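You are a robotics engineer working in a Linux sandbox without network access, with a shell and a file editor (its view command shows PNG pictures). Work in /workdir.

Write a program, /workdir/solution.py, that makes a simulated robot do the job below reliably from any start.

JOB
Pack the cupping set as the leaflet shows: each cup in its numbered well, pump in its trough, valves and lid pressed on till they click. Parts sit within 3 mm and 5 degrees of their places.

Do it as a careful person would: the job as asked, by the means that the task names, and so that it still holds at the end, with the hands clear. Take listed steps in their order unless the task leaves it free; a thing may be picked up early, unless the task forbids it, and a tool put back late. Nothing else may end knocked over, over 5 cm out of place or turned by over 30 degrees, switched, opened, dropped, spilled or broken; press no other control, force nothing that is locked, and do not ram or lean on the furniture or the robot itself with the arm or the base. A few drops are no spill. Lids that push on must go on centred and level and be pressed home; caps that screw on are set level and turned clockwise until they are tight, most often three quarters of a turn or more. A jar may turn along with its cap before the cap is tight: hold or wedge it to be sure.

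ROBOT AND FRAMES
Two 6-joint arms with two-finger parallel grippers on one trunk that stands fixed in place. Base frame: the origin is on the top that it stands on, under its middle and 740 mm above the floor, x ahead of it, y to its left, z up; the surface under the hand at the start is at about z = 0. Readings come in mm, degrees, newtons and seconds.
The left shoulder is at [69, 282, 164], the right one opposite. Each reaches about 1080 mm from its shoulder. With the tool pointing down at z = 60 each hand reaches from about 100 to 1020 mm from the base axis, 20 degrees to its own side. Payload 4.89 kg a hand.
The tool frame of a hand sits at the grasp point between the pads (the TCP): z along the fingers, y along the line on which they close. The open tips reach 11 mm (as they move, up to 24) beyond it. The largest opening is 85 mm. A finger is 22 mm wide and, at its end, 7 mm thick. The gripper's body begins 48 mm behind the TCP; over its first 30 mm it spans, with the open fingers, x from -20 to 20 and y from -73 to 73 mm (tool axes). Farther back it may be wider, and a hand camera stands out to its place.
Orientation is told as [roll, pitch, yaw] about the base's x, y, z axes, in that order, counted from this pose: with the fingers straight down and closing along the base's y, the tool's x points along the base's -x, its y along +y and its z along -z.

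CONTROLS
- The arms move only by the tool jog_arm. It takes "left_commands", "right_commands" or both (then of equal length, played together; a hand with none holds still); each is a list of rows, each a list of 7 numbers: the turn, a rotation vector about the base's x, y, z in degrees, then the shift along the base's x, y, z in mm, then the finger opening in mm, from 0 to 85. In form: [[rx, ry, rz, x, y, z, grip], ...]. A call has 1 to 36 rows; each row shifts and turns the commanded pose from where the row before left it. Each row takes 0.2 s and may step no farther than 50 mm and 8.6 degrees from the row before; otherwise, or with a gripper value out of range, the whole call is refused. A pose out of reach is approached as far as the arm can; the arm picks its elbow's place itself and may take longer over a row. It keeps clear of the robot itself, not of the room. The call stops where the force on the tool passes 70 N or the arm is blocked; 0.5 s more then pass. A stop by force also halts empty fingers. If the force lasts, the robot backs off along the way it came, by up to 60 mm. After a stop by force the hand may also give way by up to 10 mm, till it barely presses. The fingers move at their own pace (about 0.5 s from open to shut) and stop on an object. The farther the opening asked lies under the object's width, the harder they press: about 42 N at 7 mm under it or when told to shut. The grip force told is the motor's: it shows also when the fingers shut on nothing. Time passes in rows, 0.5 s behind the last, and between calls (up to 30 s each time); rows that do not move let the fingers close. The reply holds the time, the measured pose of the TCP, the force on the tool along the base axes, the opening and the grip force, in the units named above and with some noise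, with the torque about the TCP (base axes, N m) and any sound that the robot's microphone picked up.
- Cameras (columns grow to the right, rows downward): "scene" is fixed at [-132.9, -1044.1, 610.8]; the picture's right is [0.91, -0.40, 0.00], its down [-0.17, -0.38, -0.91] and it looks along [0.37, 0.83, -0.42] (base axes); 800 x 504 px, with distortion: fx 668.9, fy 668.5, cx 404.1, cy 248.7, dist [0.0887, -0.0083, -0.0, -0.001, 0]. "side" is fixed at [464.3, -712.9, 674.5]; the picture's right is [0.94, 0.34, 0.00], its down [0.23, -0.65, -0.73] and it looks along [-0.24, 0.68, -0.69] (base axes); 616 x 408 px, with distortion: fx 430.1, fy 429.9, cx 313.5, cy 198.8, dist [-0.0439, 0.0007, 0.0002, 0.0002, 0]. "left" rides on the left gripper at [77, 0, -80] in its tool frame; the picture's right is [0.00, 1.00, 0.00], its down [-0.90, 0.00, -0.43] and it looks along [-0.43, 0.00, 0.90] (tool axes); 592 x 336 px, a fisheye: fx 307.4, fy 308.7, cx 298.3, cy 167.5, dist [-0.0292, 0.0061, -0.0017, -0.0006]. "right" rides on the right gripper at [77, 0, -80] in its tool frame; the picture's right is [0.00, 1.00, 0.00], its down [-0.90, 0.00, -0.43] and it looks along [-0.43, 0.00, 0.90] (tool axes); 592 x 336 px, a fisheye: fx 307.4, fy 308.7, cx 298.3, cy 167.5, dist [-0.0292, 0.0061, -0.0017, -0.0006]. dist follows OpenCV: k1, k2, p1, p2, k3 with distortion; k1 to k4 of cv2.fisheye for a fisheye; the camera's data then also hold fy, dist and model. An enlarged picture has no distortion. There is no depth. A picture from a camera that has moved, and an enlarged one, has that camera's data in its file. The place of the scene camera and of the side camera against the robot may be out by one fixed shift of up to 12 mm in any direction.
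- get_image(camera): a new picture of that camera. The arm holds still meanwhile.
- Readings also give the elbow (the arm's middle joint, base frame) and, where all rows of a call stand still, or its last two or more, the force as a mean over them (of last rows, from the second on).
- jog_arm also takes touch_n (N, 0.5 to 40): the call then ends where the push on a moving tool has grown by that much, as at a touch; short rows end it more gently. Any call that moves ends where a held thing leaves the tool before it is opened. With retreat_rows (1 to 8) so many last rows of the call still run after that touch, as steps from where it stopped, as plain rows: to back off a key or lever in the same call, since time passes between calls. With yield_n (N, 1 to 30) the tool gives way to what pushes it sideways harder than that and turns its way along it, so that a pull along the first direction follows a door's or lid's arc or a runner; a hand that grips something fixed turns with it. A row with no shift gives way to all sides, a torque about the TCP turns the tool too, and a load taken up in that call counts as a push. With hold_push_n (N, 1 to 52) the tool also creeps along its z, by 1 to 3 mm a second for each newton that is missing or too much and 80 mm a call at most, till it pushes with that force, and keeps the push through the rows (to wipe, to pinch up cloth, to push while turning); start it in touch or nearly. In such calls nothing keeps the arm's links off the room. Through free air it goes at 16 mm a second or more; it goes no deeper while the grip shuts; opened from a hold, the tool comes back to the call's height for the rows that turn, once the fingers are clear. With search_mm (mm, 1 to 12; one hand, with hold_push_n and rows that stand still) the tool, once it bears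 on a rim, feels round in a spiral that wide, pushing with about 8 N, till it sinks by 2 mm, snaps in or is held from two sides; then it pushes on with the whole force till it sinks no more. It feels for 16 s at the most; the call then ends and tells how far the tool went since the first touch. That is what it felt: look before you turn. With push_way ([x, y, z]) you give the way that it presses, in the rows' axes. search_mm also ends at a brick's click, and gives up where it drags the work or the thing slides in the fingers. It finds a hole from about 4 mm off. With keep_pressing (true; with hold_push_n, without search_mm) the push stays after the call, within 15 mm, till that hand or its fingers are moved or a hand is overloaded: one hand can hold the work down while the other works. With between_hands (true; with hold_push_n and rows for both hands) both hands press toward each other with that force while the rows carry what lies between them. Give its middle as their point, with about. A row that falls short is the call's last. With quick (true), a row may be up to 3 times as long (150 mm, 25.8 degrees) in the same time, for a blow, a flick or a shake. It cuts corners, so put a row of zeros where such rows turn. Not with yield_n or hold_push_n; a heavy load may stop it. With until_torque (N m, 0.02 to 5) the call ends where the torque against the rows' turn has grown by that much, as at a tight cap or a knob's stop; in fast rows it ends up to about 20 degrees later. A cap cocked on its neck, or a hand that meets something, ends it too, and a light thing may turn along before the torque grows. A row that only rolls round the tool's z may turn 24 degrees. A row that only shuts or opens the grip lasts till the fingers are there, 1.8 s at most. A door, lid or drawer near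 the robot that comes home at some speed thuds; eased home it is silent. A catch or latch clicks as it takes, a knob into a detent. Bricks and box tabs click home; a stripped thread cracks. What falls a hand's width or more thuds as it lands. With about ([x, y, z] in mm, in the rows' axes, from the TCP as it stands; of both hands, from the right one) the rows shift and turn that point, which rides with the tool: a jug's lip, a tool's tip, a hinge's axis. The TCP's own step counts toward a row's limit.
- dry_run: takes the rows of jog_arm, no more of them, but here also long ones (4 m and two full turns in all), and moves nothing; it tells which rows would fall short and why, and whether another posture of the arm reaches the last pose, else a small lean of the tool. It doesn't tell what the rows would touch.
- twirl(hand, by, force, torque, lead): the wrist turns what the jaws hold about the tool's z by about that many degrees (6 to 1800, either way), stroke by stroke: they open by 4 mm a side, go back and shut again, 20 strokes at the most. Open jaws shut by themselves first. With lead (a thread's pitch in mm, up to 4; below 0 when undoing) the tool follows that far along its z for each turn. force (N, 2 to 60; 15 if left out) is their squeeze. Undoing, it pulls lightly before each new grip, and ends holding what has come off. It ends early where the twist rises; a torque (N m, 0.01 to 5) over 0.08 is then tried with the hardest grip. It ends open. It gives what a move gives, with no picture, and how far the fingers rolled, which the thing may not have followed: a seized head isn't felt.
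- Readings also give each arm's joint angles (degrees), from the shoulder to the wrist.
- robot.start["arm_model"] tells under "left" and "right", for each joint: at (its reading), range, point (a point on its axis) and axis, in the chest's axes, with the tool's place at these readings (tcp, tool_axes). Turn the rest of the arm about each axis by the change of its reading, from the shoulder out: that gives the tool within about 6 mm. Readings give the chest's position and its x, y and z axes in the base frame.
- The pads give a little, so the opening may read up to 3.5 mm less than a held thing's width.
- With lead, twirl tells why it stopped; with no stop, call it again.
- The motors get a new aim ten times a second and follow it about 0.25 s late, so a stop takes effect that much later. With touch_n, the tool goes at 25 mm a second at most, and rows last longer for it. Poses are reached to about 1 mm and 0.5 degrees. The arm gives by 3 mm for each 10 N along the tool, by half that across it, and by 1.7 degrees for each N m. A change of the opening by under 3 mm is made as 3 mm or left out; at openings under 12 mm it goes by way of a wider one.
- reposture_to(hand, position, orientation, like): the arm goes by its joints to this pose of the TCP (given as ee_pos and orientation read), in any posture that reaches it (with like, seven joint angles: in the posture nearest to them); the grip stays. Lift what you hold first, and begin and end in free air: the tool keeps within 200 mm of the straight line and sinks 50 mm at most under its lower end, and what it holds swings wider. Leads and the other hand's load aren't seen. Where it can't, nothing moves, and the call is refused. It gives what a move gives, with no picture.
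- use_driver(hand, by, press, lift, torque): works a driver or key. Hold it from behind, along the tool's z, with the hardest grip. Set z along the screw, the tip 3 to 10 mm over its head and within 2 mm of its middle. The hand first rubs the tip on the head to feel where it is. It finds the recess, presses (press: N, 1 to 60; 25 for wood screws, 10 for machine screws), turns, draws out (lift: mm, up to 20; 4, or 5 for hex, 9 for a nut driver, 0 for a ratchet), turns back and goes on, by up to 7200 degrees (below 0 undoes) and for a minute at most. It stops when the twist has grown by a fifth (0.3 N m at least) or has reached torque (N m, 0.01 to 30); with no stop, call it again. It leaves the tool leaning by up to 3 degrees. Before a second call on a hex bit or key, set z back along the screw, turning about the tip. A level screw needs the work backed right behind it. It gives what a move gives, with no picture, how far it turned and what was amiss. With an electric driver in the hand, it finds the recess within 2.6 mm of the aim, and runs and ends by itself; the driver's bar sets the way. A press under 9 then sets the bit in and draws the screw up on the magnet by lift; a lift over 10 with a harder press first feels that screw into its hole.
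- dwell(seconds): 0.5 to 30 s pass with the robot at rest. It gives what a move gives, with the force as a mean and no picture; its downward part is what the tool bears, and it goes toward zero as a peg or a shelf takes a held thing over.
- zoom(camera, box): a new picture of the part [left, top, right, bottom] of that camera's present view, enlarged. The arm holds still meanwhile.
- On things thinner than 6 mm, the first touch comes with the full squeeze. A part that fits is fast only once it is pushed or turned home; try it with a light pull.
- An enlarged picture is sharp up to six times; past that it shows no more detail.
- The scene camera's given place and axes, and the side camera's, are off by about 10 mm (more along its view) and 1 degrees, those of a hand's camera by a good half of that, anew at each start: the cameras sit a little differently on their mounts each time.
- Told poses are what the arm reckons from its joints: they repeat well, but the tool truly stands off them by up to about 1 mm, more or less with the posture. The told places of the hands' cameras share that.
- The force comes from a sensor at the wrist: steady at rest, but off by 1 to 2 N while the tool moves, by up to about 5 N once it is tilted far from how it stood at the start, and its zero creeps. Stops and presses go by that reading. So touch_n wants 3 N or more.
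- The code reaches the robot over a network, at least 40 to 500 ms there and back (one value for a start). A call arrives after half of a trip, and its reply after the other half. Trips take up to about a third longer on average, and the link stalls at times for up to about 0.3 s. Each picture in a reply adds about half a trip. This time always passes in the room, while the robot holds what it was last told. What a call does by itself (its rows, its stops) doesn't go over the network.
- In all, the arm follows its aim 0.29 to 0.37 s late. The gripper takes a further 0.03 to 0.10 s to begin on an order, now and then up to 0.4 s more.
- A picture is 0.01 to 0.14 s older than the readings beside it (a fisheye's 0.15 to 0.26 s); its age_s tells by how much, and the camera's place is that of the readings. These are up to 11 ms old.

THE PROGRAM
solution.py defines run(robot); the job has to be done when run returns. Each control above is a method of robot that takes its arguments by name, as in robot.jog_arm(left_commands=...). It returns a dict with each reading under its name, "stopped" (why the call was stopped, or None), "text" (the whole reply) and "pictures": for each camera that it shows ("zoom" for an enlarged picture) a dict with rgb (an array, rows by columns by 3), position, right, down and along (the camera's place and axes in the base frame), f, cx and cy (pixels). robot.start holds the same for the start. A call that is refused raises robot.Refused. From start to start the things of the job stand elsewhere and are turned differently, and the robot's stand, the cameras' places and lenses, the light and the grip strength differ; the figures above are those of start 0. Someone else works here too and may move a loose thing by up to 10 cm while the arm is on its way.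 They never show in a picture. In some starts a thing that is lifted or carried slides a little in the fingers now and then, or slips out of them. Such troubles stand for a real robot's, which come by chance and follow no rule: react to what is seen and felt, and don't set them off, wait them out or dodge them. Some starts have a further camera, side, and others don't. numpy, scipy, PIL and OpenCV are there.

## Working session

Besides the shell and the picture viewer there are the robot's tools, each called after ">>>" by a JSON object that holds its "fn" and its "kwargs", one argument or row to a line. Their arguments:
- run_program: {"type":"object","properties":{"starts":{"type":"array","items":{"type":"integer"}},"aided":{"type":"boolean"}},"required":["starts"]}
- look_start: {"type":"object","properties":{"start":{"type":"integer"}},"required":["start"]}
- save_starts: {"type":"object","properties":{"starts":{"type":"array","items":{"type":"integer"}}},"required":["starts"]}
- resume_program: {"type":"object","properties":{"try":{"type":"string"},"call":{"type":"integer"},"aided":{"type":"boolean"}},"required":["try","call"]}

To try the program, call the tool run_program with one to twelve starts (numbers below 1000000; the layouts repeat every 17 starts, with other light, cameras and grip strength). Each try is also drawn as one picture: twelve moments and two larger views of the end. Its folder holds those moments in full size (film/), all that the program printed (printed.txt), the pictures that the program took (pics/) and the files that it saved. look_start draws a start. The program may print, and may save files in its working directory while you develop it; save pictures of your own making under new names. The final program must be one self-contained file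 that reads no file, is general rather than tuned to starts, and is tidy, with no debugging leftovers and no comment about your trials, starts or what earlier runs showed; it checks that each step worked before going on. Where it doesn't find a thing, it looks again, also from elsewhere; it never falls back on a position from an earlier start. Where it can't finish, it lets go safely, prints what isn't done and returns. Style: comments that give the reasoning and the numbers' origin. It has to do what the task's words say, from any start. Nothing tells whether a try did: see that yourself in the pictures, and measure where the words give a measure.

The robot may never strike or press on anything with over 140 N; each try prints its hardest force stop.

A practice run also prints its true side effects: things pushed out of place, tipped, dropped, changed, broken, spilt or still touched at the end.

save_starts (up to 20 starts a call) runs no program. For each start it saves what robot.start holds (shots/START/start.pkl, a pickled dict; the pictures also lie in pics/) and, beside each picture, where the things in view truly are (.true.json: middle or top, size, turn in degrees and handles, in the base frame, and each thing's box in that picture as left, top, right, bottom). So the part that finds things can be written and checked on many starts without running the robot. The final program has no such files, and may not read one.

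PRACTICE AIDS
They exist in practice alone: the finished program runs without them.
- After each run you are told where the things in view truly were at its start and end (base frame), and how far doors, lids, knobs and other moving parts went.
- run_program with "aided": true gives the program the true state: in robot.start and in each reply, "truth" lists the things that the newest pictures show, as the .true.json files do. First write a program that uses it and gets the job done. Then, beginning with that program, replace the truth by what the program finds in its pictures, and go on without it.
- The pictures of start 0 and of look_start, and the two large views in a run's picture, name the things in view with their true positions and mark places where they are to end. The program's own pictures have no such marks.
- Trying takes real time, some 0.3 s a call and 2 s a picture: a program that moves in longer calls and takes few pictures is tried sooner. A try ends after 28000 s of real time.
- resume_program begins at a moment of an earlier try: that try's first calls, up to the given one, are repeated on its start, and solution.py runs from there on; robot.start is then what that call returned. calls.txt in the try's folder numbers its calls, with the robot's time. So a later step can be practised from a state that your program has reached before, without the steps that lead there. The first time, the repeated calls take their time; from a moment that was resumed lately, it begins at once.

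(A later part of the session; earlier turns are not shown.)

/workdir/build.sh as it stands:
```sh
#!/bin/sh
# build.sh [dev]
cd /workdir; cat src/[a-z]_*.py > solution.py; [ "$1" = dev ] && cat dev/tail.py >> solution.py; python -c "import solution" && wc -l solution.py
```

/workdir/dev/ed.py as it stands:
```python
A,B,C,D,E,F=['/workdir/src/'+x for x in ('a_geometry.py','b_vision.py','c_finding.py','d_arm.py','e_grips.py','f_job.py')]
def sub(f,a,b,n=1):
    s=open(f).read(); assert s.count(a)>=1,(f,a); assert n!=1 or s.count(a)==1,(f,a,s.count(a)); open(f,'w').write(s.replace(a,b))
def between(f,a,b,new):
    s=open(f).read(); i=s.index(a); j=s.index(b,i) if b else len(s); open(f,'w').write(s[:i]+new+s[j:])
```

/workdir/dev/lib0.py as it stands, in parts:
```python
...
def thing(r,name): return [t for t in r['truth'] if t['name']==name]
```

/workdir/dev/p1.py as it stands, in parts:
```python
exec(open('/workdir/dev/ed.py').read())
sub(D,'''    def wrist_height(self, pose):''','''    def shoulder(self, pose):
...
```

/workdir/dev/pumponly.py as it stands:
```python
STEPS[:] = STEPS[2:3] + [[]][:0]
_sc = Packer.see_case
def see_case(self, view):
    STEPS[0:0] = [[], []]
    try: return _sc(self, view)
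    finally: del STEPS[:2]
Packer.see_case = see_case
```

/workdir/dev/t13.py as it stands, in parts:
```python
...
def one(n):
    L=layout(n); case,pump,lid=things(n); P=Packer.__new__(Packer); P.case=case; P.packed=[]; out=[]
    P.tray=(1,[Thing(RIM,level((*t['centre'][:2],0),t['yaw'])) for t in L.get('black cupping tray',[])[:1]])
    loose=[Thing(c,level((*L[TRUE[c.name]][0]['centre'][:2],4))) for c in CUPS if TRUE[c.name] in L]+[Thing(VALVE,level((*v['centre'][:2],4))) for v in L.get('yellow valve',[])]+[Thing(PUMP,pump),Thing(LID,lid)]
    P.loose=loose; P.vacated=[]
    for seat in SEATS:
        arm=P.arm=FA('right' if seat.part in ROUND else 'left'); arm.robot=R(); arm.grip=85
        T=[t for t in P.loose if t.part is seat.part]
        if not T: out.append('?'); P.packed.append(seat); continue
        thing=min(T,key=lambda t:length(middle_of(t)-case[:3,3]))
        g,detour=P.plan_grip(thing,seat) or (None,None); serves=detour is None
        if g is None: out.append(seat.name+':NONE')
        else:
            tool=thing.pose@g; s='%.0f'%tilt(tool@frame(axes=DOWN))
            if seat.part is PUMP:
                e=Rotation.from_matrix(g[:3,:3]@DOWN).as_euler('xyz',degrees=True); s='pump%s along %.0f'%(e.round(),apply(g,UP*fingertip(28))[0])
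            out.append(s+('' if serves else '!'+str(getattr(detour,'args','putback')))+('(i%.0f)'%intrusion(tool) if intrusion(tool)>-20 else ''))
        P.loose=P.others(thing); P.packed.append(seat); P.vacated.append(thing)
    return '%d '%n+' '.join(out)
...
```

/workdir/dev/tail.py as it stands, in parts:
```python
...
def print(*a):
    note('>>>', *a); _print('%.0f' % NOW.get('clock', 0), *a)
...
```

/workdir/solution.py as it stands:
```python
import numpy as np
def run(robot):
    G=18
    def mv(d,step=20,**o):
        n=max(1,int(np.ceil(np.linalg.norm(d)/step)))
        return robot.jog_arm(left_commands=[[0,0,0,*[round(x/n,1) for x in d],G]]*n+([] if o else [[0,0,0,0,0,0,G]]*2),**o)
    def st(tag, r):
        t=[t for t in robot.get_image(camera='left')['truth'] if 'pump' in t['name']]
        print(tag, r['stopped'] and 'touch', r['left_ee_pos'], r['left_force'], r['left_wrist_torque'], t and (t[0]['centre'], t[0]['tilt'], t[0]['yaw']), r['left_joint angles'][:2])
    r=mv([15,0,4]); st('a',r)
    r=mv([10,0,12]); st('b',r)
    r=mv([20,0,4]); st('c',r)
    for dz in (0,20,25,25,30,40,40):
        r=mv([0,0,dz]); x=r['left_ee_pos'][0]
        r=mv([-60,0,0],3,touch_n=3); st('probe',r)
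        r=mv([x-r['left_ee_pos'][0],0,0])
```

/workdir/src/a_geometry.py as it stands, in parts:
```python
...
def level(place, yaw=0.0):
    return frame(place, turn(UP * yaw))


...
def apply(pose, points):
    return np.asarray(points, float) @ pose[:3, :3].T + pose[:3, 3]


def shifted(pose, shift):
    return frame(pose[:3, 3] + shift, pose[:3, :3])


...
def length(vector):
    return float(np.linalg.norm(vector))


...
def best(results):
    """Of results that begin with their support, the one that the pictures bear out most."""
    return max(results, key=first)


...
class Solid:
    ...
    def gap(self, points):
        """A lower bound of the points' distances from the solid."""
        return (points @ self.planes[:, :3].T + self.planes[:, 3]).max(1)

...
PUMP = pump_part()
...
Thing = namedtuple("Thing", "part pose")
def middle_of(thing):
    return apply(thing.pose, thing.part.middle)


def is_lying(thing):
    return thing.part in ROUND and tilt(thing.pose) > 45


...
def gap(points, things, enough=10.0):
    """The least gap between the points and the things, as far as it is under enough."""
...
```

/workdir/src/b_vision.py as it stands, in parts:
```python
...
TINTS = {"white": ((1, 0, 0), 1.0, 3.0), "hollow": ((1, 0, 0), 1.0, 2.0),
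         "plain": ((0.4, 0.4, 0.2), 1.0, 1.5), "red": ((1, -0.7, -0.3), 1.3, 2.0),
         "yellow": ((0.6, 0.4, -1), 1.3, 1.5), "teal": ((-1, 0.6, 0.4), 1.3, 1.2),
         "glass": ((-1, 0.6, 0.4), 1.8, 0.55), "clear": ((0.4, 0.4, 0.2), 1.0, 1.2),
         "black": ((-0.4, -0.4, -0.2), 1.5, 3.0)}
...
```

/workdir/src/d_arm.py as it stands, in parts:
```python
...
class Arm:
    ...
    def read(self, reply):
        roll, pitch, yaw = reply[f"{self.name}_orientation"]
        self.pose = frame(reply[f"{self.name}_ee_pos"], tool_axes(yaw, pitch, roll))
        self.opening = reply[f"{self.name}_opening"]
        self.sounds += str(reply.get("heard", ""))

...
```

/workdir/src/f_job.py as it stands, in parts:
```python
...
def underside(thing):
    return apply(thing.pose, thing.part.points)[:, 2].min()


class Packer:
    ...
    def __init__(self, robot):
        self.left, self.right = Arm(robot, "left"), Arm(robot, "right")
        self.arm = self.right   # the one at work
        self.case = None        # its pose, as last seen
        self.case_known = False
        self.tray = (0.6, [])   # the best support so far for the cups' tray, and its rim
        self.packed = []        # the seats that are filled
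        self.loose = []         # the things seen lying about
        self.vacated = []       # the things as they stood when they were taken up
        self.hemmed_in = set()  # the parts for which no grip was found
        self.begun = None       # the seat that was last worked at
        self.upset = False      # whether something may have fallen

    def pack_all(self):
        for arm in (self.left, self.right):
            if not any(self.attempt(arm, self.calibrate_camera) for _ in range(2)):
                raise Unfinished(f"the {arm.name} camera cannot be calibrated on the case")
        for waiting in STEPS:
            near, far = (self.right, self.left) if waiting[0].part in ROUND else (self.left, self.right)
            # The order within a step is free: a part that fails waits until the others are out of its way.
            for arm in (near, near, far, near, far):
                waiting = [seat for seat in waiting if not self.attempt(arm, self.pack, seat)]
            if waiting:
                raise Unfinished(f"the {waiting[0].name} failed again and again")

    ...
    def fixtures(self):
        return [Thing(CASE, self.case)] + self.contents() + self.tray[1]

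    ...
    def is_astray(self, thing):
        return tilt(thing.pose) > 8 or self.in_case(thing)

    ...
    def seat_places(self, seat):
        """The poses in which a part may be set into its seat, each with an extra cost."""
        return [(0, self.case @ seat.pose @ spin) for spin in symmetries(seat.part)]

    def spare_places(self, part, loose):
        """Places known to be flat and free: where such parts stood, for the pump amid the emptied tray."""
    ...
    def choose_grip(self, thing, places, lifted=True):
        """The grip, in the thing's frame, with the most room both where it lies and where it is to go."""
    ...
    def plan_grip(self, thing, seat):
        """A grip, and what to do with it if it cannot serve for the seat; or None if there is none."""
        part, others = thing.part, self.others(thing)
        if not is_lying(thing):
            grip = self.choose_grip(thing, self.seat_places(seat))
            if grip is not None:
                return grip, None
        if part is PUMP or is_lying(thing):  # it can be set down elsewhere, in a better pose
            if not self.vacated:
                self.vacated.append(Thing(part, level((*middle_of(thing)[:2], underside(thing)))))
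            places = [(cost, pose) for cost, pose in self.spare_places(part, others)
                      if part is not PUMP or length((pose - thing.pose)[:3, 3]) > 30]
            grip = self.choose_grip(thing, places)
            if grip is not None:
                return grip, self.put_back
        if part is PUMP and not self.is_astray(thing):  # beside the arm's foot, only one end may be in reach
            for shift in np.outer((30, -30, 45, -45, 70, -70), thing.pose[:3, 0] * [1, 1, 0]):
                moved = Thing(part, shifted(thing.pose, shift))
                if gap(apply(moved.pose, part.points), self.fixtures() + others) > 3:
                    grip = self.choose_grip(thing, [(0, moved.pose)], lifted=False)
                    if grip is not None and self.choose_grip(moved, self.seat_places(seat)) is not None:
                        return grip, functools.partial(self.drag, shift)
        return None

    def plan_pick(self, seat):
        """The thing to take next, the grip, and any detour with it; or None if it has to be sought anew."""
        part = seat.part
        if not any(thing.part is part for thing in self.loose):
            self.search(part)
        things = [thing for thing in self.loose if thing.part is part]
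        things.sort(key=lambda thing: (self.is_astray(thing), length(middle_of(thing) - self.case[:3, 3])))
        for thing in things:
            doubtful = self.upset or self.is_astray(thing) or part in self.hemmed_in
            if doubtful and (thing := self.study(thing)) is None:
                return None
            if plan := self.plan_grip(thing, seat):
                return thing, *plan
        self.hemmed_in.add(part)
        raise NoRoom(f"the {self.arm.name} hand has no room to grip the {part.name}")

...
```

```bash
cd /workdir && cat > dev/p2.py <<'E'
exec(open('/workdir/dev/ed.py').read())
sub(F,'''        self.hemmed_in = set()  # the parts for which no grip was found
''','''        self.rounds = 0         # how often the present step's parts have all been tried
''')
sub(F,'''            for arm in (near, near, far, near, far):
                waiting =''','''            for rounds, arm in enumerate((near, near, far, near, far)):
                self.rounds = rounds
                waiting =''')
sub(F,"doubtful = self.upset or self.is_astray(thing) or part in self.hemmed_in","doubtful = self.upset or self.rounds or self.is_astray(thing)")
sub(F,"        self.hemmed_in.add(part)\n","")
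between(F,'''        if part is PUMP or is_lying(thing):  # it can be set down''','''    def plan_pick''','''        if part is PUMP and not self.is_astray(thing):  # beside the arm's foot, only one end may be in reach
            for shift in np.outer((30, -30, 45, -45, 70, -70), thing.pose[:3, 0] * [1, 1, 0]):
                moved = Thing(part, shifted(thing.pose, shift))
                if gap(apply(moved.pose, part.points), self.fixtures() + others) > 3:
                    grip = self.choose_grip(thing, [(0, moved.pose)], lifted=False)
                    if grip is not None and self.choose_grip(moved, self.seat_places(seat)) is not None:
                        return grip, functools.partial(self.drag, shift)
            if self.rounds < 3:  # the other arm may well manage without a detour
                return None
        if part is PUMP or is_lying(thing):  # it can be set down elsewhere, in a better pose
            if not self.vacated:
                self.vacated.append(Thing(part, level((*middle_of(thing)[:2], underside(thing)))))
            places = [(cost, pose) for cost, pose in self.spare_places(part, others)
                      if part is not PUMP or length((pose - thing.pose)[:3, 3]) > 30]
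            grip = self.choose_grip(thing, places)
            if grip is not None:
                return grip, self.put_back
        return None

''')
E
python3 dev/p2.py && sed -i 's/P.loose=loose; P.vacated=\[\]/P.loose=loose; P.vacated=[]; P.rounds=0/' dev/t13.py && ./build.sh dev && cat dev/pumponly.py >> solution.py && python3 -c "import solution"
```

```text
1770 solution.py
```

>>> {"fn": "run_program", "kwargs": {
  "starts": [18,36,35,19],
  "aided": true
}}

```text
start 18: the program ran to its end; ended at 218 s after 149 calls; force stops 0; side effects: none; picture: runs/038_start18/film.png
truly, at the start (base frame, mm): cupping case middle [258.0, 98.0, 17.0], turned -30.0 degrees; largest suction cup middle [380.0, -323.0, 36.0], turned -103.0 degrees; large suction cup middle [416.0, -168.0, 36.0], turned -103.0 degrees; middle suction cup middle [305.0, -270.0, 36.0], turned -103.0 degrees; small suction cup middle [403.0, -247.0, 36.0], turned -103.0 degrees; smallest suction cup middle [333.0, -174.0, 36.0], turned -103.0 degrees; hand suction pump middle [184.0, 371.0, 14.0], turned -87.0 degrees; yellow valve middle [244.0, -115.0, 15.0], turned 77.0 degrees; yellow valve middle [233.0, -160.0, 15.0], turned 77.0 degrees; yellow valve middle [223.0, -204.0, 15.0], turned 77.0 degrees; yellow valve middle [212.0, -249.0, 15.0], turned 77.0 degrees; yellow valve middle [202.0, -294.0, 15.0], turned 77.0 degrees; cupping case lid middle [421.0, 398.0, 62.0], turned -91.0 degrees; black pump tray middle [366.0, 399.0, 7.0], turned -91.0 degrees; cupping set leaflet middle [634.0, 98.0, 133.0], turned -90.0 degrees; black cupping tray middle [306.0, -224.0, 6.0], turned -103.0 degrees
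truly, at the end (base frame, mm): cupping case middle [258.0, 98.0, 17.0], turned -30.0 degrees; largest suction cup middle [380.0, -323.0, 36.0], turned -103.0 degrees; large suction cup middle [416.0, -168.0, 36.0], turned -103.0 degrees; middle suction cup middle [305.0, -270.0, 36.0], turned -103.0 degrees; small suction cup middle [403.0, -247.0, 36.0], turned -103.0 degrees; smallest suction cup middle [333.0, -174.0, 36.0], turned -103.0 degrees; hand suction pump middle [211.0, 79.0, 31.0], turned -31.0 degrees; yellow valve middle [244.0, -115.0, 15.0], turned 77.0 degrees; yellow valve middle [233.0, -160.0, 15.0], turned 77.0 degrees; yellow valve middle [223.0, -204.0, 15.0], turned 77.0 degrees; yellow valve middle [212.0, -249.0, 15.0], turned 77.0 degrees; yellow valve middle [202.0, -294.0, 15.0], turned 77.0 degrees; cupping case lid middle [425.0, 398.0, 62.0], turned -91.0 degrees
204 The cupping set is packed.

start 36: the program ran to its end; ended at 197 s after 139 calls; force stops 0; side effects: none; picture: runs/038_start36/film.png
truly, at the start (base frame, mm): cupping case middle [320.0, 130.0, 17.0], turned 22.0 degrees; largest suction cup middle [412.0, -243.0, 36.0], turned -92.0 degrees; large suction cup middle [418.0, -83.0, 36.0], turned -92.0 degrees; middle suction cup middle [329.0, -205.0, 36.0], turned -92.0 degrees; small suction cup middle [420.0, -163.0, 36.0], turned -92.0 degrees; smallest suction cup middle [337.0, -105.0, 36.0], turned -92.0 degrees; hand suction pump middle [275.0, 465.0, 18.0], turned 100.0 degrees; yellow valve middle [239.0, -64.0, 15.0], turned 88.0 degrees; yellow valve middle [237.0, -110.0, 15.0], turned 88.0 degrees; yellow valve middle [235.0, -156.0, 15.0], turned 88.0 degrees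; yellow valve middle [234.0, -202.0, 15.0], turned 88.0 degrees; yellow valve middle [232.0, -248.0, 15.0], turned 88.0 degrees; cupping case lid middle [410.0, 445.0, 62.0], turned -90.0 degrees; cupping set leaflet middle [633.0, 155.0, 133.0], turned -93.0 degrees; black pump tray middle [355.0, 445.0, 7.0], turned -90.0 degrees; black cupping tray middle [320.0, -159.0, 6.0], turned -92.0 degrees
truly, at the end (base frame, mm): cupping case middle [320.0, 130.0, 17.0], turned 22.0 degrees; largest suction cup middle [412.0, -243.0, 36.0], turned -92.0 degrees; large suction cup middle [418.0, -83.0, 36.0], turned -92.0 degrees; middle suction cup middle [329.0, -205.0, 36.0], turned -92.0 degrees; small suction cup middle [420.0, -163.0, 36.0], turned -92.0 degrees; smallest suction cup middle [337.0, -105.0, 36.0], turned -92.0 degrees; hand suction pump middle [305.0, 79.0, 31.0], turned 21.0 degrees; yellow valve middle [239.0, -64.0, 15.0], turned 88.0 degrees; yellow valve middle [237.0, -110.0, 15.0], turned 88.0 degrees; yellow valve middle [235.0, -156.0, 15.0], turned 88.0 degrees; yellow valve middle [234.0, -202.0, 15.0], turned 88.0 degrees; yellow valve middle [232.0, -248.0, 15.0], turned 88.0 degrees; cupping case lid middle [399.0, 465.0, 62.0], turned -97.0 degrees
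186 The cupping set is packed.

start 35: the program ran to its end; ended at 201 s after 148 calls; force stops 0; side effects: none; picture: runs/038_start35/film.png
truly, at the start (base frame, mm): cupping case middle [258.0, 98.0, 17.0], turned -30.0 degrees; largest suction cup middle [380.0, -323.0, 36.0], turned -103.0 degrees; large suction cup middle [416.0, -168.0, 36.0], turned -103.0 degrees; middle suction cup middle [305.0, -270.0, 36.0], turned -103.0 degrees; small suction cup middle [403.0, -247.0, 36.0], turned -103.0 degrees; smallest suction cup middle [333.0, -174.0, 36.0], turned -103.0 degrees; hand suction pump middle [184.0, 371.0, 14.0], turned -87.0 degrees; yellow valve middle [244.0, -115.0, 15.0], turned 77.0 degrees; yellow valve middle [233.0, -160.0, 15.0], turned 77.0 degrees; yellow valve middle [223.0, -204.0, 15.0], turned 77.0 degrees; yellow valve middle [212.0, -249.0, 15.0], turned 77.0 degrees; yellow valve middle [202.0, -294.0, 15.0], turned 77.0 degrees; cupping case lid middle [421.0, 398.0, 62.0], turned -91.0 degrees; black pump tray middle [366.0, 399.0, 7.0], turned -91.0 degrees; cupping set leaflet middle [634.0, 98.0, 133.0], turned -90.0 degrees; black cupping tray middle [306.0, -224.0, 6.0], turned -103.0 degrees
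truly, at the end (base frame, mm): cupping case middle [258.0, 98.0, 17.0], turned -30.0 degrees; largest suction cup middle [380.0, -323.0, 36.0], turned -103.0 degrees; large suction cup middle [416.0, -168.0, 36.0], turned -103.0 degrees; middle suction cup middle [305.0, -270.0, 36.0], turned -103.0 degrees; small suction cup middle [403.0, -247.0, 36.0], turned -103.0 degrees; smallest suction cup middle [333.0, -174.0, 36.0], turned -103.0 degrees; hand suction pump middle [211.0, 78.0, 31.0], turned -30.0 degrees; yellow valve middle [244.0, -115.0, 15.0], turned 77.0 degrees; yellow valve middle [233.0, -160.0, 15.0], turned 77.0 degrees; yellow valve middle [223.0, -204.0, 15.0], turned 77.0 degrees; yellow valve middle [212.0, -249.0, 15.0], turned 77.0 degrees; yellow valve middle [202.0, -294.0, 15.0], turned 77.0 degrees; cupping case lid middle [425.0, 398.0, 62.0], turned -91.0 degrees
187 The cupping set is packed.

start 19: the program ran to its end; ended at 182 s after 119 calls; force stops 0; side effects: none; picture: runs/038_start19/film.png
truly, at the start (base frame, mm): cupping case middle [320.0, 130.0, 17.0], turned 22.0 degrees; largest suction cup middle [412.0, -243.0, 36.0], turned -92.0 degrees; large suction cup middle [418.0, -83.0, 36.0], turned -92.0 degrees; middle suction cup middle [329.0, -205.0, 36.0], turned -92.0 degrees; small suction cup middle [420.0, -163.0, 36.0], turned -92.0 degrees; smallest suction cup middle [337.0, -105.0, 36.0], turned -92.0 degrees; hand suction pump middle [275.0, 465.0, 18.0], turned 100.0 degrees; yellow valve middle [239.0, -64.0, 15.0], turned 88.0 degrees; yellow valve middle [237.0, -110.0, 15.0], turned 88.0 degrees; yellow valve middle [235.0, -156.0, 15.0], turned 88.0 degrees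; yellow valve middle [234.0, -202.0, 15.0], turned 88.0 degrees; yellow valve middle [232.0, -248.0, 15.0], turned 88.0 degrees; cupping case lid middle [410.0, 445.0, 62.0], turned -90.0 degrees; cupping set leaflet middle [633.0, 155.0, 133.0], turned -93.0 degrees; black pump tray middle [355.0, 445.0, 7.0], turned -90.0 degrees; pink towel middle [310.0, 781.0, 17.0], its own corners [[334.0, 795.0, 3.0], [239.0, 867.0, 4.0], [253.0, 640.0, 3.0], [443.0, 713.0, 5.0]], 43% lying open
truly, at the end (base frame, mm): cupping case middle [320.0, 130.0, 17.0], turned 22.0 degrees; largest suction cup middle [412.0, -243.0, 36.0], turned -92.0 degrees; large suction cup middle [418.0, -83.0, 36.0], turned -92.0 degrees; middle suction cup middle [329.0, -205.0, 36.0], turned -92.0 degrees; small suction cup middle [420.0, -163.0, 36.0], turned -92.0 degrees; smallest suction cup middle [337.0, -105.0, 36.0], turned -92.0 degrees; hand suction pump middle [305.0, 81.0, 31.0], turned 21.0 degrees; yellow valve middle [239.0, -64.0, 15.0], turned 88.0 degrees; yellow valve middle [237.0, -110.0, 15.0], turned 88.0 degrees; yellow valve middle [235.0, -156.0, 15.0], turned 88.0 degrees; yellow valve middle [234.0, -202.0, 15.0], turned 88.0 degrees; yellow valve middle [232.0, -248.0, 15.0], turned 88.0 degrees; cupping case lid middle [401.0, 466.0, 62.0], turned -96.0 degrees
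170 The cupping set is packed.
```

```bash
cd /workdir && dev/ev.sh 038_start19 75 200; dev/ev.sh 038_start18 95 220 | tail -22; cat dev/ev.sh
```

```text
  75.9    calibrate_camera [5.07, 0.03, -7.71, -0.11, -0.07, -0.01] [320.5 129.4   0.   21.7   0. ] err [ 0.5 -0.6  0. ] yaw 21.7/22 tilt 0.0/0
  85.3    park right [ 430.1 -215.6  950.1] [24.2, -11.5, 0.0, 58.0, 136.5, 114.1, 0.0]
  93.0    see_loose l(408,445) p(274,465)
 105.5 pic 14 #72 pack/pick [256.1 564.8 145.7 100.1  33. ]
 105.5    see_loose p(274,465) l(408,445)
 112.2 pic 15 #75 grasp/reach_round [265.4 513.7  65.5 100.1  33. ]
 116.0    reach_round s0.00 err [-0.5 -0.  -0.1] yaw 100.1/100 tilt 0.2/0 tool [269.2 494.7  36.1 100.1  32.8]
 118.7    grasp pump open 27.6 held [15.1  0.  31.5]
 129.2 pic 16 #87 pack/pick [268.7 562.8 145.7 101.1  12.8]
 129.2    see_loose p(262,534) l(408,445)
 135.2 pic 17 #90 grasp/reach_round [264.5 546.2  69.7 101.1  12.9]
 138.9    reach_round s0.00 err [-0.  -0.3  0. ] yaw 100.1/100 tilt 0.1/0 tool [262.6 538.6  35.6 101.1  12.9]
 141.6    grasp pump open 27.9 held [ 0.3  0.  18.7]
 147.6 pic 18 #98 pack/insert [310.3  80.6 227.2  22.7  13.2]
 147.6    see_load s0.78 [ 0.5  0.2 19. ] pitch 12.5 err [-0.6  0.6 -0.2] yaw 21.6/22 tilt 0.6/0 moved [-0.  -0.6 -0. ]
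 153.1 pic 19 #102 insert/aim_at [310.3  80.7  75.3  22.8  13.2]
 153.1    see_load s0.76 [ 0.6  0.2 19. ] pitch 12.5 err [-0.6  0.8 -0.1] yaw 21.6/22 tilt 0.8/0 moved [ 0.  -0.7  0.1]
 157.7 pic 20 #105 insert/swung [310.6  81.3  55.3  23.2  13.6]
 157.7    see_load s0.80 [ 0.5  0.2 19.1] pitch 12.6 err [-0.5  0.3 -0.1] yaw 22.0/22 tilt 1.0/1 moved [-0.  -0.2  0.1]
 170.3    sits True s0.85 [-0.2  0.4 -0.4] err [ 0.2  0.6 -0.4] yaw 21.4/21 tilt 0.3/1
 170.3 >>> The cupping set is packed.
 181.6    park left [429.8 214.7 950.4] [24.3, -11.4, 0.0, 57.9, 136.7, 114.1, 0.0]
 101.3    park right [ 429.5 -215.4  949.6] [24.3, -11.6, 0.0, 58.3, 137.0, 114.2, 0.0]
 109.7    see_loose l(419,399) p(184,372)
 126.2 pic 14 #101 pack/pick [189.2 230.7 141.8 -87.7  40. ]
 126.2    see_loose p(183,371) l(419,399)
 134.0 pic 15 #104 grasp/reach_round [186.3 297.4  59.9 -87.2  40. ]
 138.5    reach_round s0.00 err [-0.8 -0.1 -0.5] yaw -87.2/-87 tilt 0.4/0 tool [185.6 321.6  31.2 -87.3  39.6]
 141.5    grasp pump open 27.5 held [26.7  0.  45.1]
 151.8 pic 16 #116 pack/pick [190.4 219.9 138.9 -87.3  47.2]
 151.8    see_loose p(184,341) l(419,399)
 160.2 pic 17 #119 grasp/reach_round [185.7 307.4  58.  -87.1  47.7]
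 164.9    reach_round s0.00 err [-0.8 -0.  -0.4] yaw -87.5/-87 tilt 0.4/0 tool [184.3 338.2  29.8 -87.5  47.6]
 167.9    grasp pump open 27.5 held [-10.3  -0.   12.8]
 177.2 pic 18 #128 pack/insert [213.3  77.8 225.2 -30.6  47.9]
 177.2    see_load s0.73 [-10.7   0.   14.6] pitch 47.7 err [-0.9  0.6 -1.5] yaw -30.4/-30 tilt 1.3/0 moved [-0.  -0.1 -0. ]
 183.6 pic 19 #132 insert/aim_at [212.9  77.1  75.2 -30.6  47.9]
 183.6    see_load s0.75 [-10.3   0.   14.1] pitch 48.1 err [-1.1 -0.1 -0.9] yaw -30.3/-30 tilt 0.7/0 moved [-0.   0.7 -0. ]
 188.2 pic 20 #135 insert/swung [213.3  76.9  52.3 -30.6  47.9]
 188.2    see_load s0.80 [-9.6 -0.1 12.9] pitch 48.8 err [-0.5  0.4  0.6] yaw -30.4/-30 tilt 1.7/0 moved [-0.1 -0.2 -0. ]
 204.1    sits True s0.82 [-0.1 -0.5 -0.1] err [-1.  -0.5 -0.1] yaw -31.2/-31 tilt 0.7/0
 204.1 >>> The cupping set is packed.
 218.0    park left [430.1 215.2 950.1] [24.1, -11.5, 0.0, 58.0, 136.5, 113.9, 0.0]
#!/bin/sh
# ev.sh RUN_START from to
grep -v "^ *[0-9.]* dry" /workdir/runs/$1/events.txt | cut -c1-${W:-150} | grep -v "${X:-see_case\|sits F\|overlook\|settle\|see_nipple}" | awk -v a=$2 -v b=$3 '$1>=a && $1<=b'
```

View /workdir/runs/038_start19/film.png

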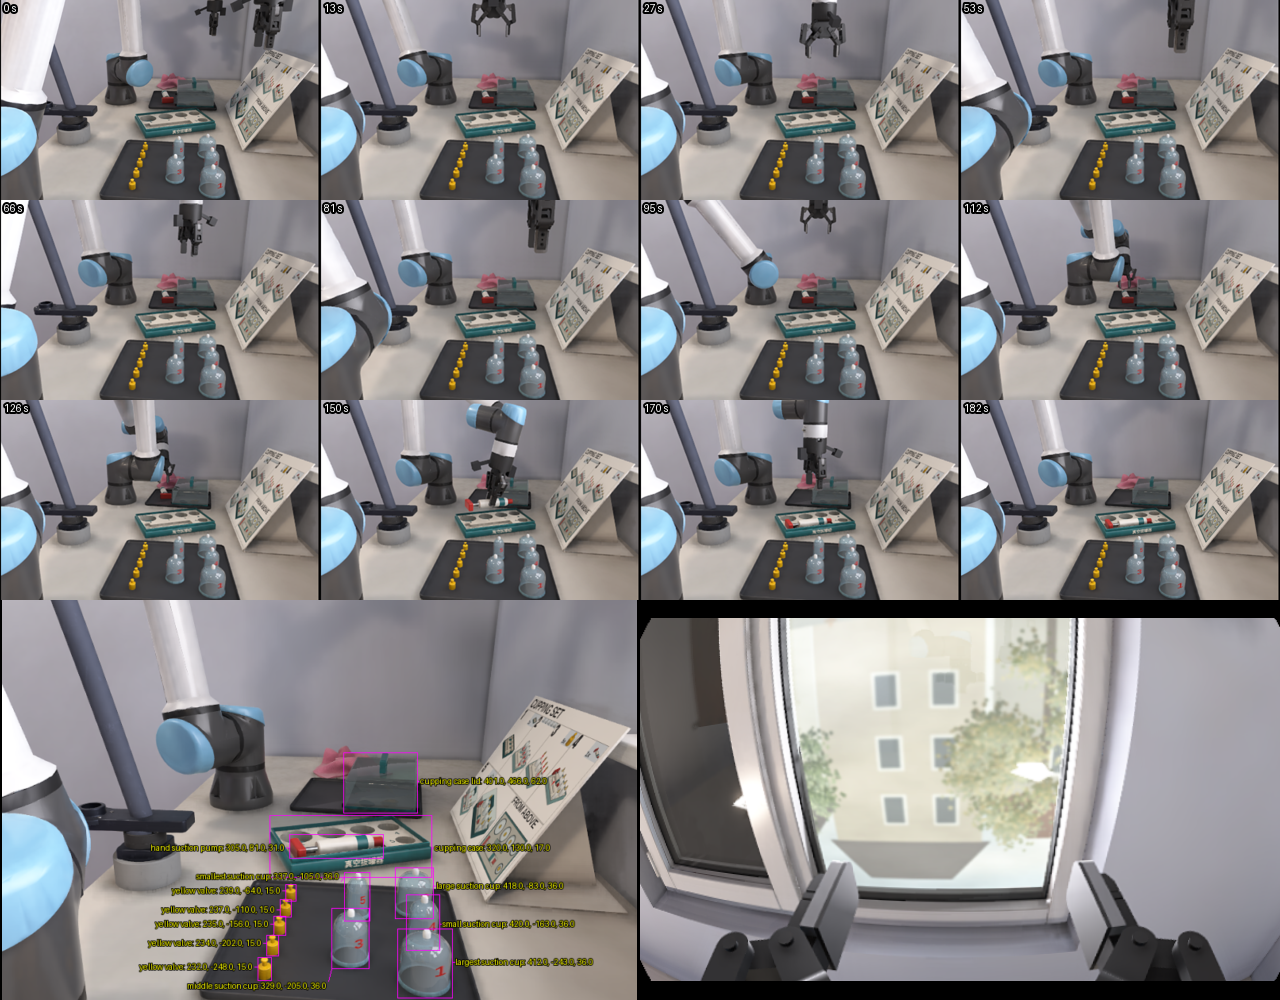

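```bash
cd /workdir && sed -i 's/np.outer((30, -30, 45, -45, 70, -70)/np.outer((30, -30, 45, -45)/' src/f_job.py && cat src/c_finding.py && cat build.sh && awk 'length>112 {print FILENAME":"FNR": "length}' src/*.py
```

```text
# ---------------------------------------------------------------- finding things

# The table between the arms' feet and the leaflet, which has drawings of all the parts on it.
CELL = 3.0
TABLE = np.dstack(np.meshgrid(np.arange(90, 590, CELL), np.arange(-750, 750, CELL), indexing="ij"))
BORNE_OUT = 0.45  # a part bears out 0.6 to 0.9 of its outline, a wrong guess less than 0.4


def stances(part):
    """The ways in which a part may rest on a level surface, with its middle over the origin."""
    if part is PUMP:
        return [level((0, 0, 14), yaw) for yaw in range(0, 360, 6)]
    if part is LID:
        return [level((0, 0, 0), yaw) for yaw in range(0, 180, 6)]
    if part in (CASE, TRAY):
        return [level((0, 0, 0), yaw) for yaw in range(0, 360 if part is CASE else 180, 4)]
    return [np.eye(4)]


def fallen_stances(part):
    """The wider cups may roll on over their shoulder, and rest on dome and nipple at 145 degrees."""
    slants = (93, 145) if part in CUPS[:3] else (93,) if part in ROUND else ()
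    return [lying(part, yaw, slant) for yaw in range(0, 360, 15) for slant in slants]


def stencil(part, stance):
    """The part's coloured pieces as seen from above, against their surroundings."""
    half = int((part.radius + 25) / CELL)
    image = np.zeros((2 * half + 1, 2 * half + 1), np.float32)
    for solid in part.solids:
        if solid.tint == part.tint:
            cells = np.round(apply(stance, solid.points)[:, 1::-1] / CELL).astype(np.int32) + half
            cv2.fillConvexPoly(image, cv2.convexHull(cells), 1)
    kernel = image - cv2.GaussianBlur(image, (0, 0), 12 / CELL)
    return kernel / (kernel * image).sum()


def seeds(view, part, poses, floor, most):
    """The places on the table where the part's colour has its shape: for each, the likeliest poses."""
    coloured = np.vstack([solid.points for solid in part.solids if solid.tint == part.tint])
    height = apply(poses[0], part.middle if part in CUPS else coloured.mean(0))[2]
    points = np.dstack([TABLE, np.full(TABLE.shape[:2], floor + height)])
    plan = sample(view.colour(part.tint, 1.5), view.project(points))
    shown = view.shows(points.reshape(-1, 3)).reshape(plan.shape)
    plan = np.where(shown, np.maximum(plan, 0), 0).astype(np.float32)
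    responses = np.array([cv2.filter2D(plan, -1, stencil(part, pose)) for pose in poses])
    best = responses.max(0)
    peaks = np.argwhere((best == cv2.dilate(best, np.ones((7, 7)))) & (best > 4 * TINTS[part.tint][2]))
    for row, column in sorted(peaks, key=lambda peak: -best[tuple(peak)])[:most]:
        order = np.argsort(-responses[:, row, column])[:4]
        yield [shifted(poses[i], [*TABLE[row, column], floor]) for i in order]


def resting_spread(thing, slack, rise):
    lean = 3.0 if thing.part is LID or is_lying(thing) else 0.3  # these may rest on the edge of a tray
    return [slack, slack, rise, lean, lean, 6]


def home_in(view, part, guess, slack, rise):
    """Fits a resting part that is within slack of the guess, and within rise of its height."""
    results = []
    for change in (0, -0.5, 0.5, -1, 1) if rise > 5 else [0]:
        pose = slide(view, part, shifted(guess, UP * change * rise), slack)[1]
        spread = resting_spread(Thing(part, pose), slack, rise)
        rough = fit([view], part, pose, spread, reach=min(6.0, max(2.5, 0.12 * part.radius)))[1]
        results.append(fit([view], part, pose, spread, rough))
        if results[-1][0] > 0.85:
            break
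    return best(results)


def has_colour(view, thing):
    """Small outlines also fit folds of cloth, the case's edges and the leaflet's drawings. But only
    a cup's ring is sky blue, and only a valve is yellow with no more yellow around it."""
    part, pose = thing
    points, normals, _ = part.edges(view, pose)[0]
    if len(points) < 4:
        return False
    middle = middle_of(thing)
    inside = view.project(apply(pose, points)) - 1.2 * view.scale(middle) * normals
    if part is not VALVE:
        return view.share_in(inside, (195, 225), 0.1) > 0.4
    around = view.project(middle + np.vstack([circle(24) * radius for radius in (18, 25, 32)]))
    return view.share_in(inside, (30, 70), 0.25) > 0.5 and view.share_in(around, (30, 70), 0.25) < 0.2


def examine(view, guesses, slack, rise):
    """Fits the three guesses whose outlines suit the picture best. Yields (support, thing)."""
    tries = [(*slide(view, part, pose, slack), part) for part, pose in guesses]
    for score, pose, part in sorted(tries, key=first, reverse=True)[:3]:
        if score > 0.25 and view.share_shown(Thing(part, pose)) > 0.55:
            support, pose = home_in(view, part, pose, min(6, slack / 2), rise)
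            if part not in ROUND or has_colour(view, Thing(part, pose)):
                yield support, Thing(part, pose)


def find_all(view, kinds, floor, rise, fallen=()):
    """The things of these like kinds that a view shows, as (support, thing), the surest first.

    The kinds named as fallen are also looked for lying on their sides.
    """
    typical = kinds[len(kinds) // 2]
    found = []
    for poses in seeds(view, typical, stances(typical), floor, 12 if typical in ROUND else 4):
        here = list(examine(view, itertools.product(kinds, poses), 12, rise))
        if max(map(first, here), default=0) < 0.75:
            for part in (kind for kind in kinds if kind in fallen):
                # Its colour may be strongest at one end. With more ways to fit by chance, it has to fit better.
                guesses = [(part, shifted(pose, poses[0][:3, 3])) for pose in fallen_stances(part)]
                here += [(support - 0.1, thing) for support, thing in examine(view, guesses, 0.8 * part.radius, rise)]
        found += here
    kept = []
    for support, thing in sorted(found, key=first, reverse=True):
        if support > BORNE_OUT and not any(overlap(thing, other) for _, other in kept):
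            kept.append((support, thing))
    return kept


def triangulate(views, thing):
    """Fits a part that may rest at any height and slant; one view alone would mix these up with its place."""
    part, middle = thing.part, middle_of(thing)
    lead = max(views, key=lambda view: view.share_shown(thing))
    poses = stances(part) + fallen_stances(part)
    if part in CUPS:  # it may have come to rest half in a well
        poses += [lying(part, yaw, slant) for yaw in range(0, 360, 20) for slant in (25, 120)]
    slid = [slide(lead, part, shifted(pose, middle - apply(pose, part.middle)), 0.4 * part.radius + 6)
            for pose in poses]
    guesses = []
    for _, pose in sorted(slid, key=first, reverse=True)[:8]:
        sight = unit(lead.eye - apply(pose, part.middle))
        along = [shifted(pose, sight * step) for step in range(-24, 25, 3)]
        guesses.append(best((sum(slide(view, part, guess, 0)[0] for view in views), guess) for guess in along))
    spread = [4, 4, 4, 10, 10, 10]
    results = [fit(views, part, guess, spread, fit(views, part, guess, spread, reach=0.15 * part.radius + 1)[1])
               for _, guess in sorted(guesses, key=first, reverse=True)[:4]]
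    support, pose = best(results)
    if part in ROUND:  # its turn about its own axis does not show, and is chosen so that its x points down
        axes = lying(part, heading(pose[:2, 2]), tilt(pose) * (tilt(pose) > 8))[:3, :3]
        pose = frame(apply(pose, part.middle) - axes @ part.middle, axes)
    return support, Thing(part, pose)


def overlap(one, other):
    """Whether two finds of like kinds cannot be two things: there is one pump, one lid, one case."""
    room = 0.4 * (one.part.width + other.part.width) if one.part in ROUND else np.inf
    return length((middle_of(one) - middle_of(other))[:2]) < room


def calibrate(views, poses):
    """Finds the camera's true place on the hand from views of the case at several turns and heights.

    poses holds the case as fitted in each view alone. Returns the mount, the case's pose, and the
    least share of the case's edges that these explain in any view.
    """
    guess = level([*np.mean([pose[:2, 3] for pose in poses], axis=0), 0], heading(poses[0][:2, 0]))
    # The arm stands off its told poses by about 0.3 mm and 0.07 degrees, differently in each view.
    spread = np.r_[[8] * 3, [1] * 3, 20, 20, 5, np.tile([0.3] * 3 + [0.07] * 3, len(views))]

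    def unpack(values):
        cameras = [nudged(view.tool @ nudged(CAMERA, values[:6]), step)
                   for view, step in zip(views, values[9:].reshape(-1, 6))]
        return nudged(guess, np.r_[values[6:8], 0, 0, 0, values[8]]), cameras

    def errors(values):
        case, cameras = unpack(values)
        return [misses(view, case, pair, camera) for view, pair, camera in zip(views, pairs, cameras)]

    pairs, wanted = zip(*[match(view, CASE, pose, 2.0) for view, pose in zip(views, poses)])
    values = least_squares(lambda v: np.concatenate(errors(v) + [v / spread]), np.zeros(len(spread)),
                           loss="soft_l1").x
    if np.abs(values[9:] / spread[9:]).max() > 6:
        return values[:6], unpack(values)[0], 0.0
    support = min(np.sum(np.abs(miss) < 1.2) / count for miss, count in zip(errors(values), wanted))
    return values[:6], unpack(values)[0], support
#!/bin/sh
# build.sh [dev]
cd /workdir; cat src/[a-z]_*.py > solution.py; [ "$1" = dev ] && cat dev/tail.py >> solution.py; python -c "import solution" && wc -l solution.py
src/c_finding.py:112: 118
src/d_arm.py:74: 115
src/e_grips.py:64: 113
src/f_job.py:112: 113
src/f_job.py:249: 115
src/f_job.py:294: 113
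src/f_job.py:304: 115
src/f_job.py:386: 118
src/f_job.py:402: 113
src/f_job.py:475: 113
src/f_job.py:538: 114
src/f_job.py:541: 113
```

```bash
cd /workdir && cat > dev/p3.py <<'E'
exec(open('/workdir/dev/ed.py').read())
sub(C,'''    best = responses.max(0)
    peaks = np.argwhere((best == cv2.dilate(best, np.ones((7, 7)))) & (best > 4 * TINTS[part.tint][2]))
    for row, column in sorted(peaks, key=lambda peak: -best[tuple(peak)])[:most]:''','''    merit = responses.max(0)
    peaks = np.argwhere((merit == cv2.dilate(merit, np.ones((7, 7)))) & (merit > 4 * TINTS[part.tint][2]))
    for row, column in sorted(peaks, key=lambda peak: -merit[tuple(peak)])[:most]:''')
E
python3 dev/p3.py; ./build.sh; cat > dev/unused.py <<'E'
import ast,re,collections
src=open('/workdir/solution.py').read(); T=ast.parse(src)
names=collections.Counter()
for n in ast.walk(T):
    if isinstance(n,ast.Name) and isinstance(n.ctx,ast.Load): names[n.id]+=1
    if isinstance(n,ast.Attribute) and isinstance(n.ctx,ast.Load): names[n.attr]+=1
for n in ast.walk(T):
    if isinstance(n,(ast.FunctionDef,ast.ClassDef)) and not names[n.name] and not n.name.startswith('__'): print('unused def',n.name)
    if isinstance(n,ast.Name) and isinstance(n.ctx,ast.Store) and not names[n.id] and n.id!='_': print('unused name',n.id,n.lineno)
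    if isinstance(n,ast.Attribute) and isinstance(n.ctx,ast.Store) and not names[n.attr]: print('unused attr',n.attr,n.lineno)
    if isinstance(n,ast.FunctionDef):
        used={m.id for m in ast.walk(n) if isinstance(m,ast.Name) and isinstance(m.ctx,ast.Load)}
        for a in n.args.args:
            if a.arg not in used and a.arg!='self': print('unused arg',n.name,a.arg)
        for m in ast.walk(n):
            if isinstance(m,ast.Name) and isinstance(m.ctx,ast.Store) and m.id not in used and m.id!='_': print('unused local',n.name,m.id)
    if isinstance(n,(ast.Import,ast.ImportFrom)):
        for a in n.names:
            if not names[a.asname or a.name]: print('unused import',a.name)
E
python3 dev/unused.py; ./build.sh dev
```

```text
1682 solution.py
unused def run
1770 solution.py
```

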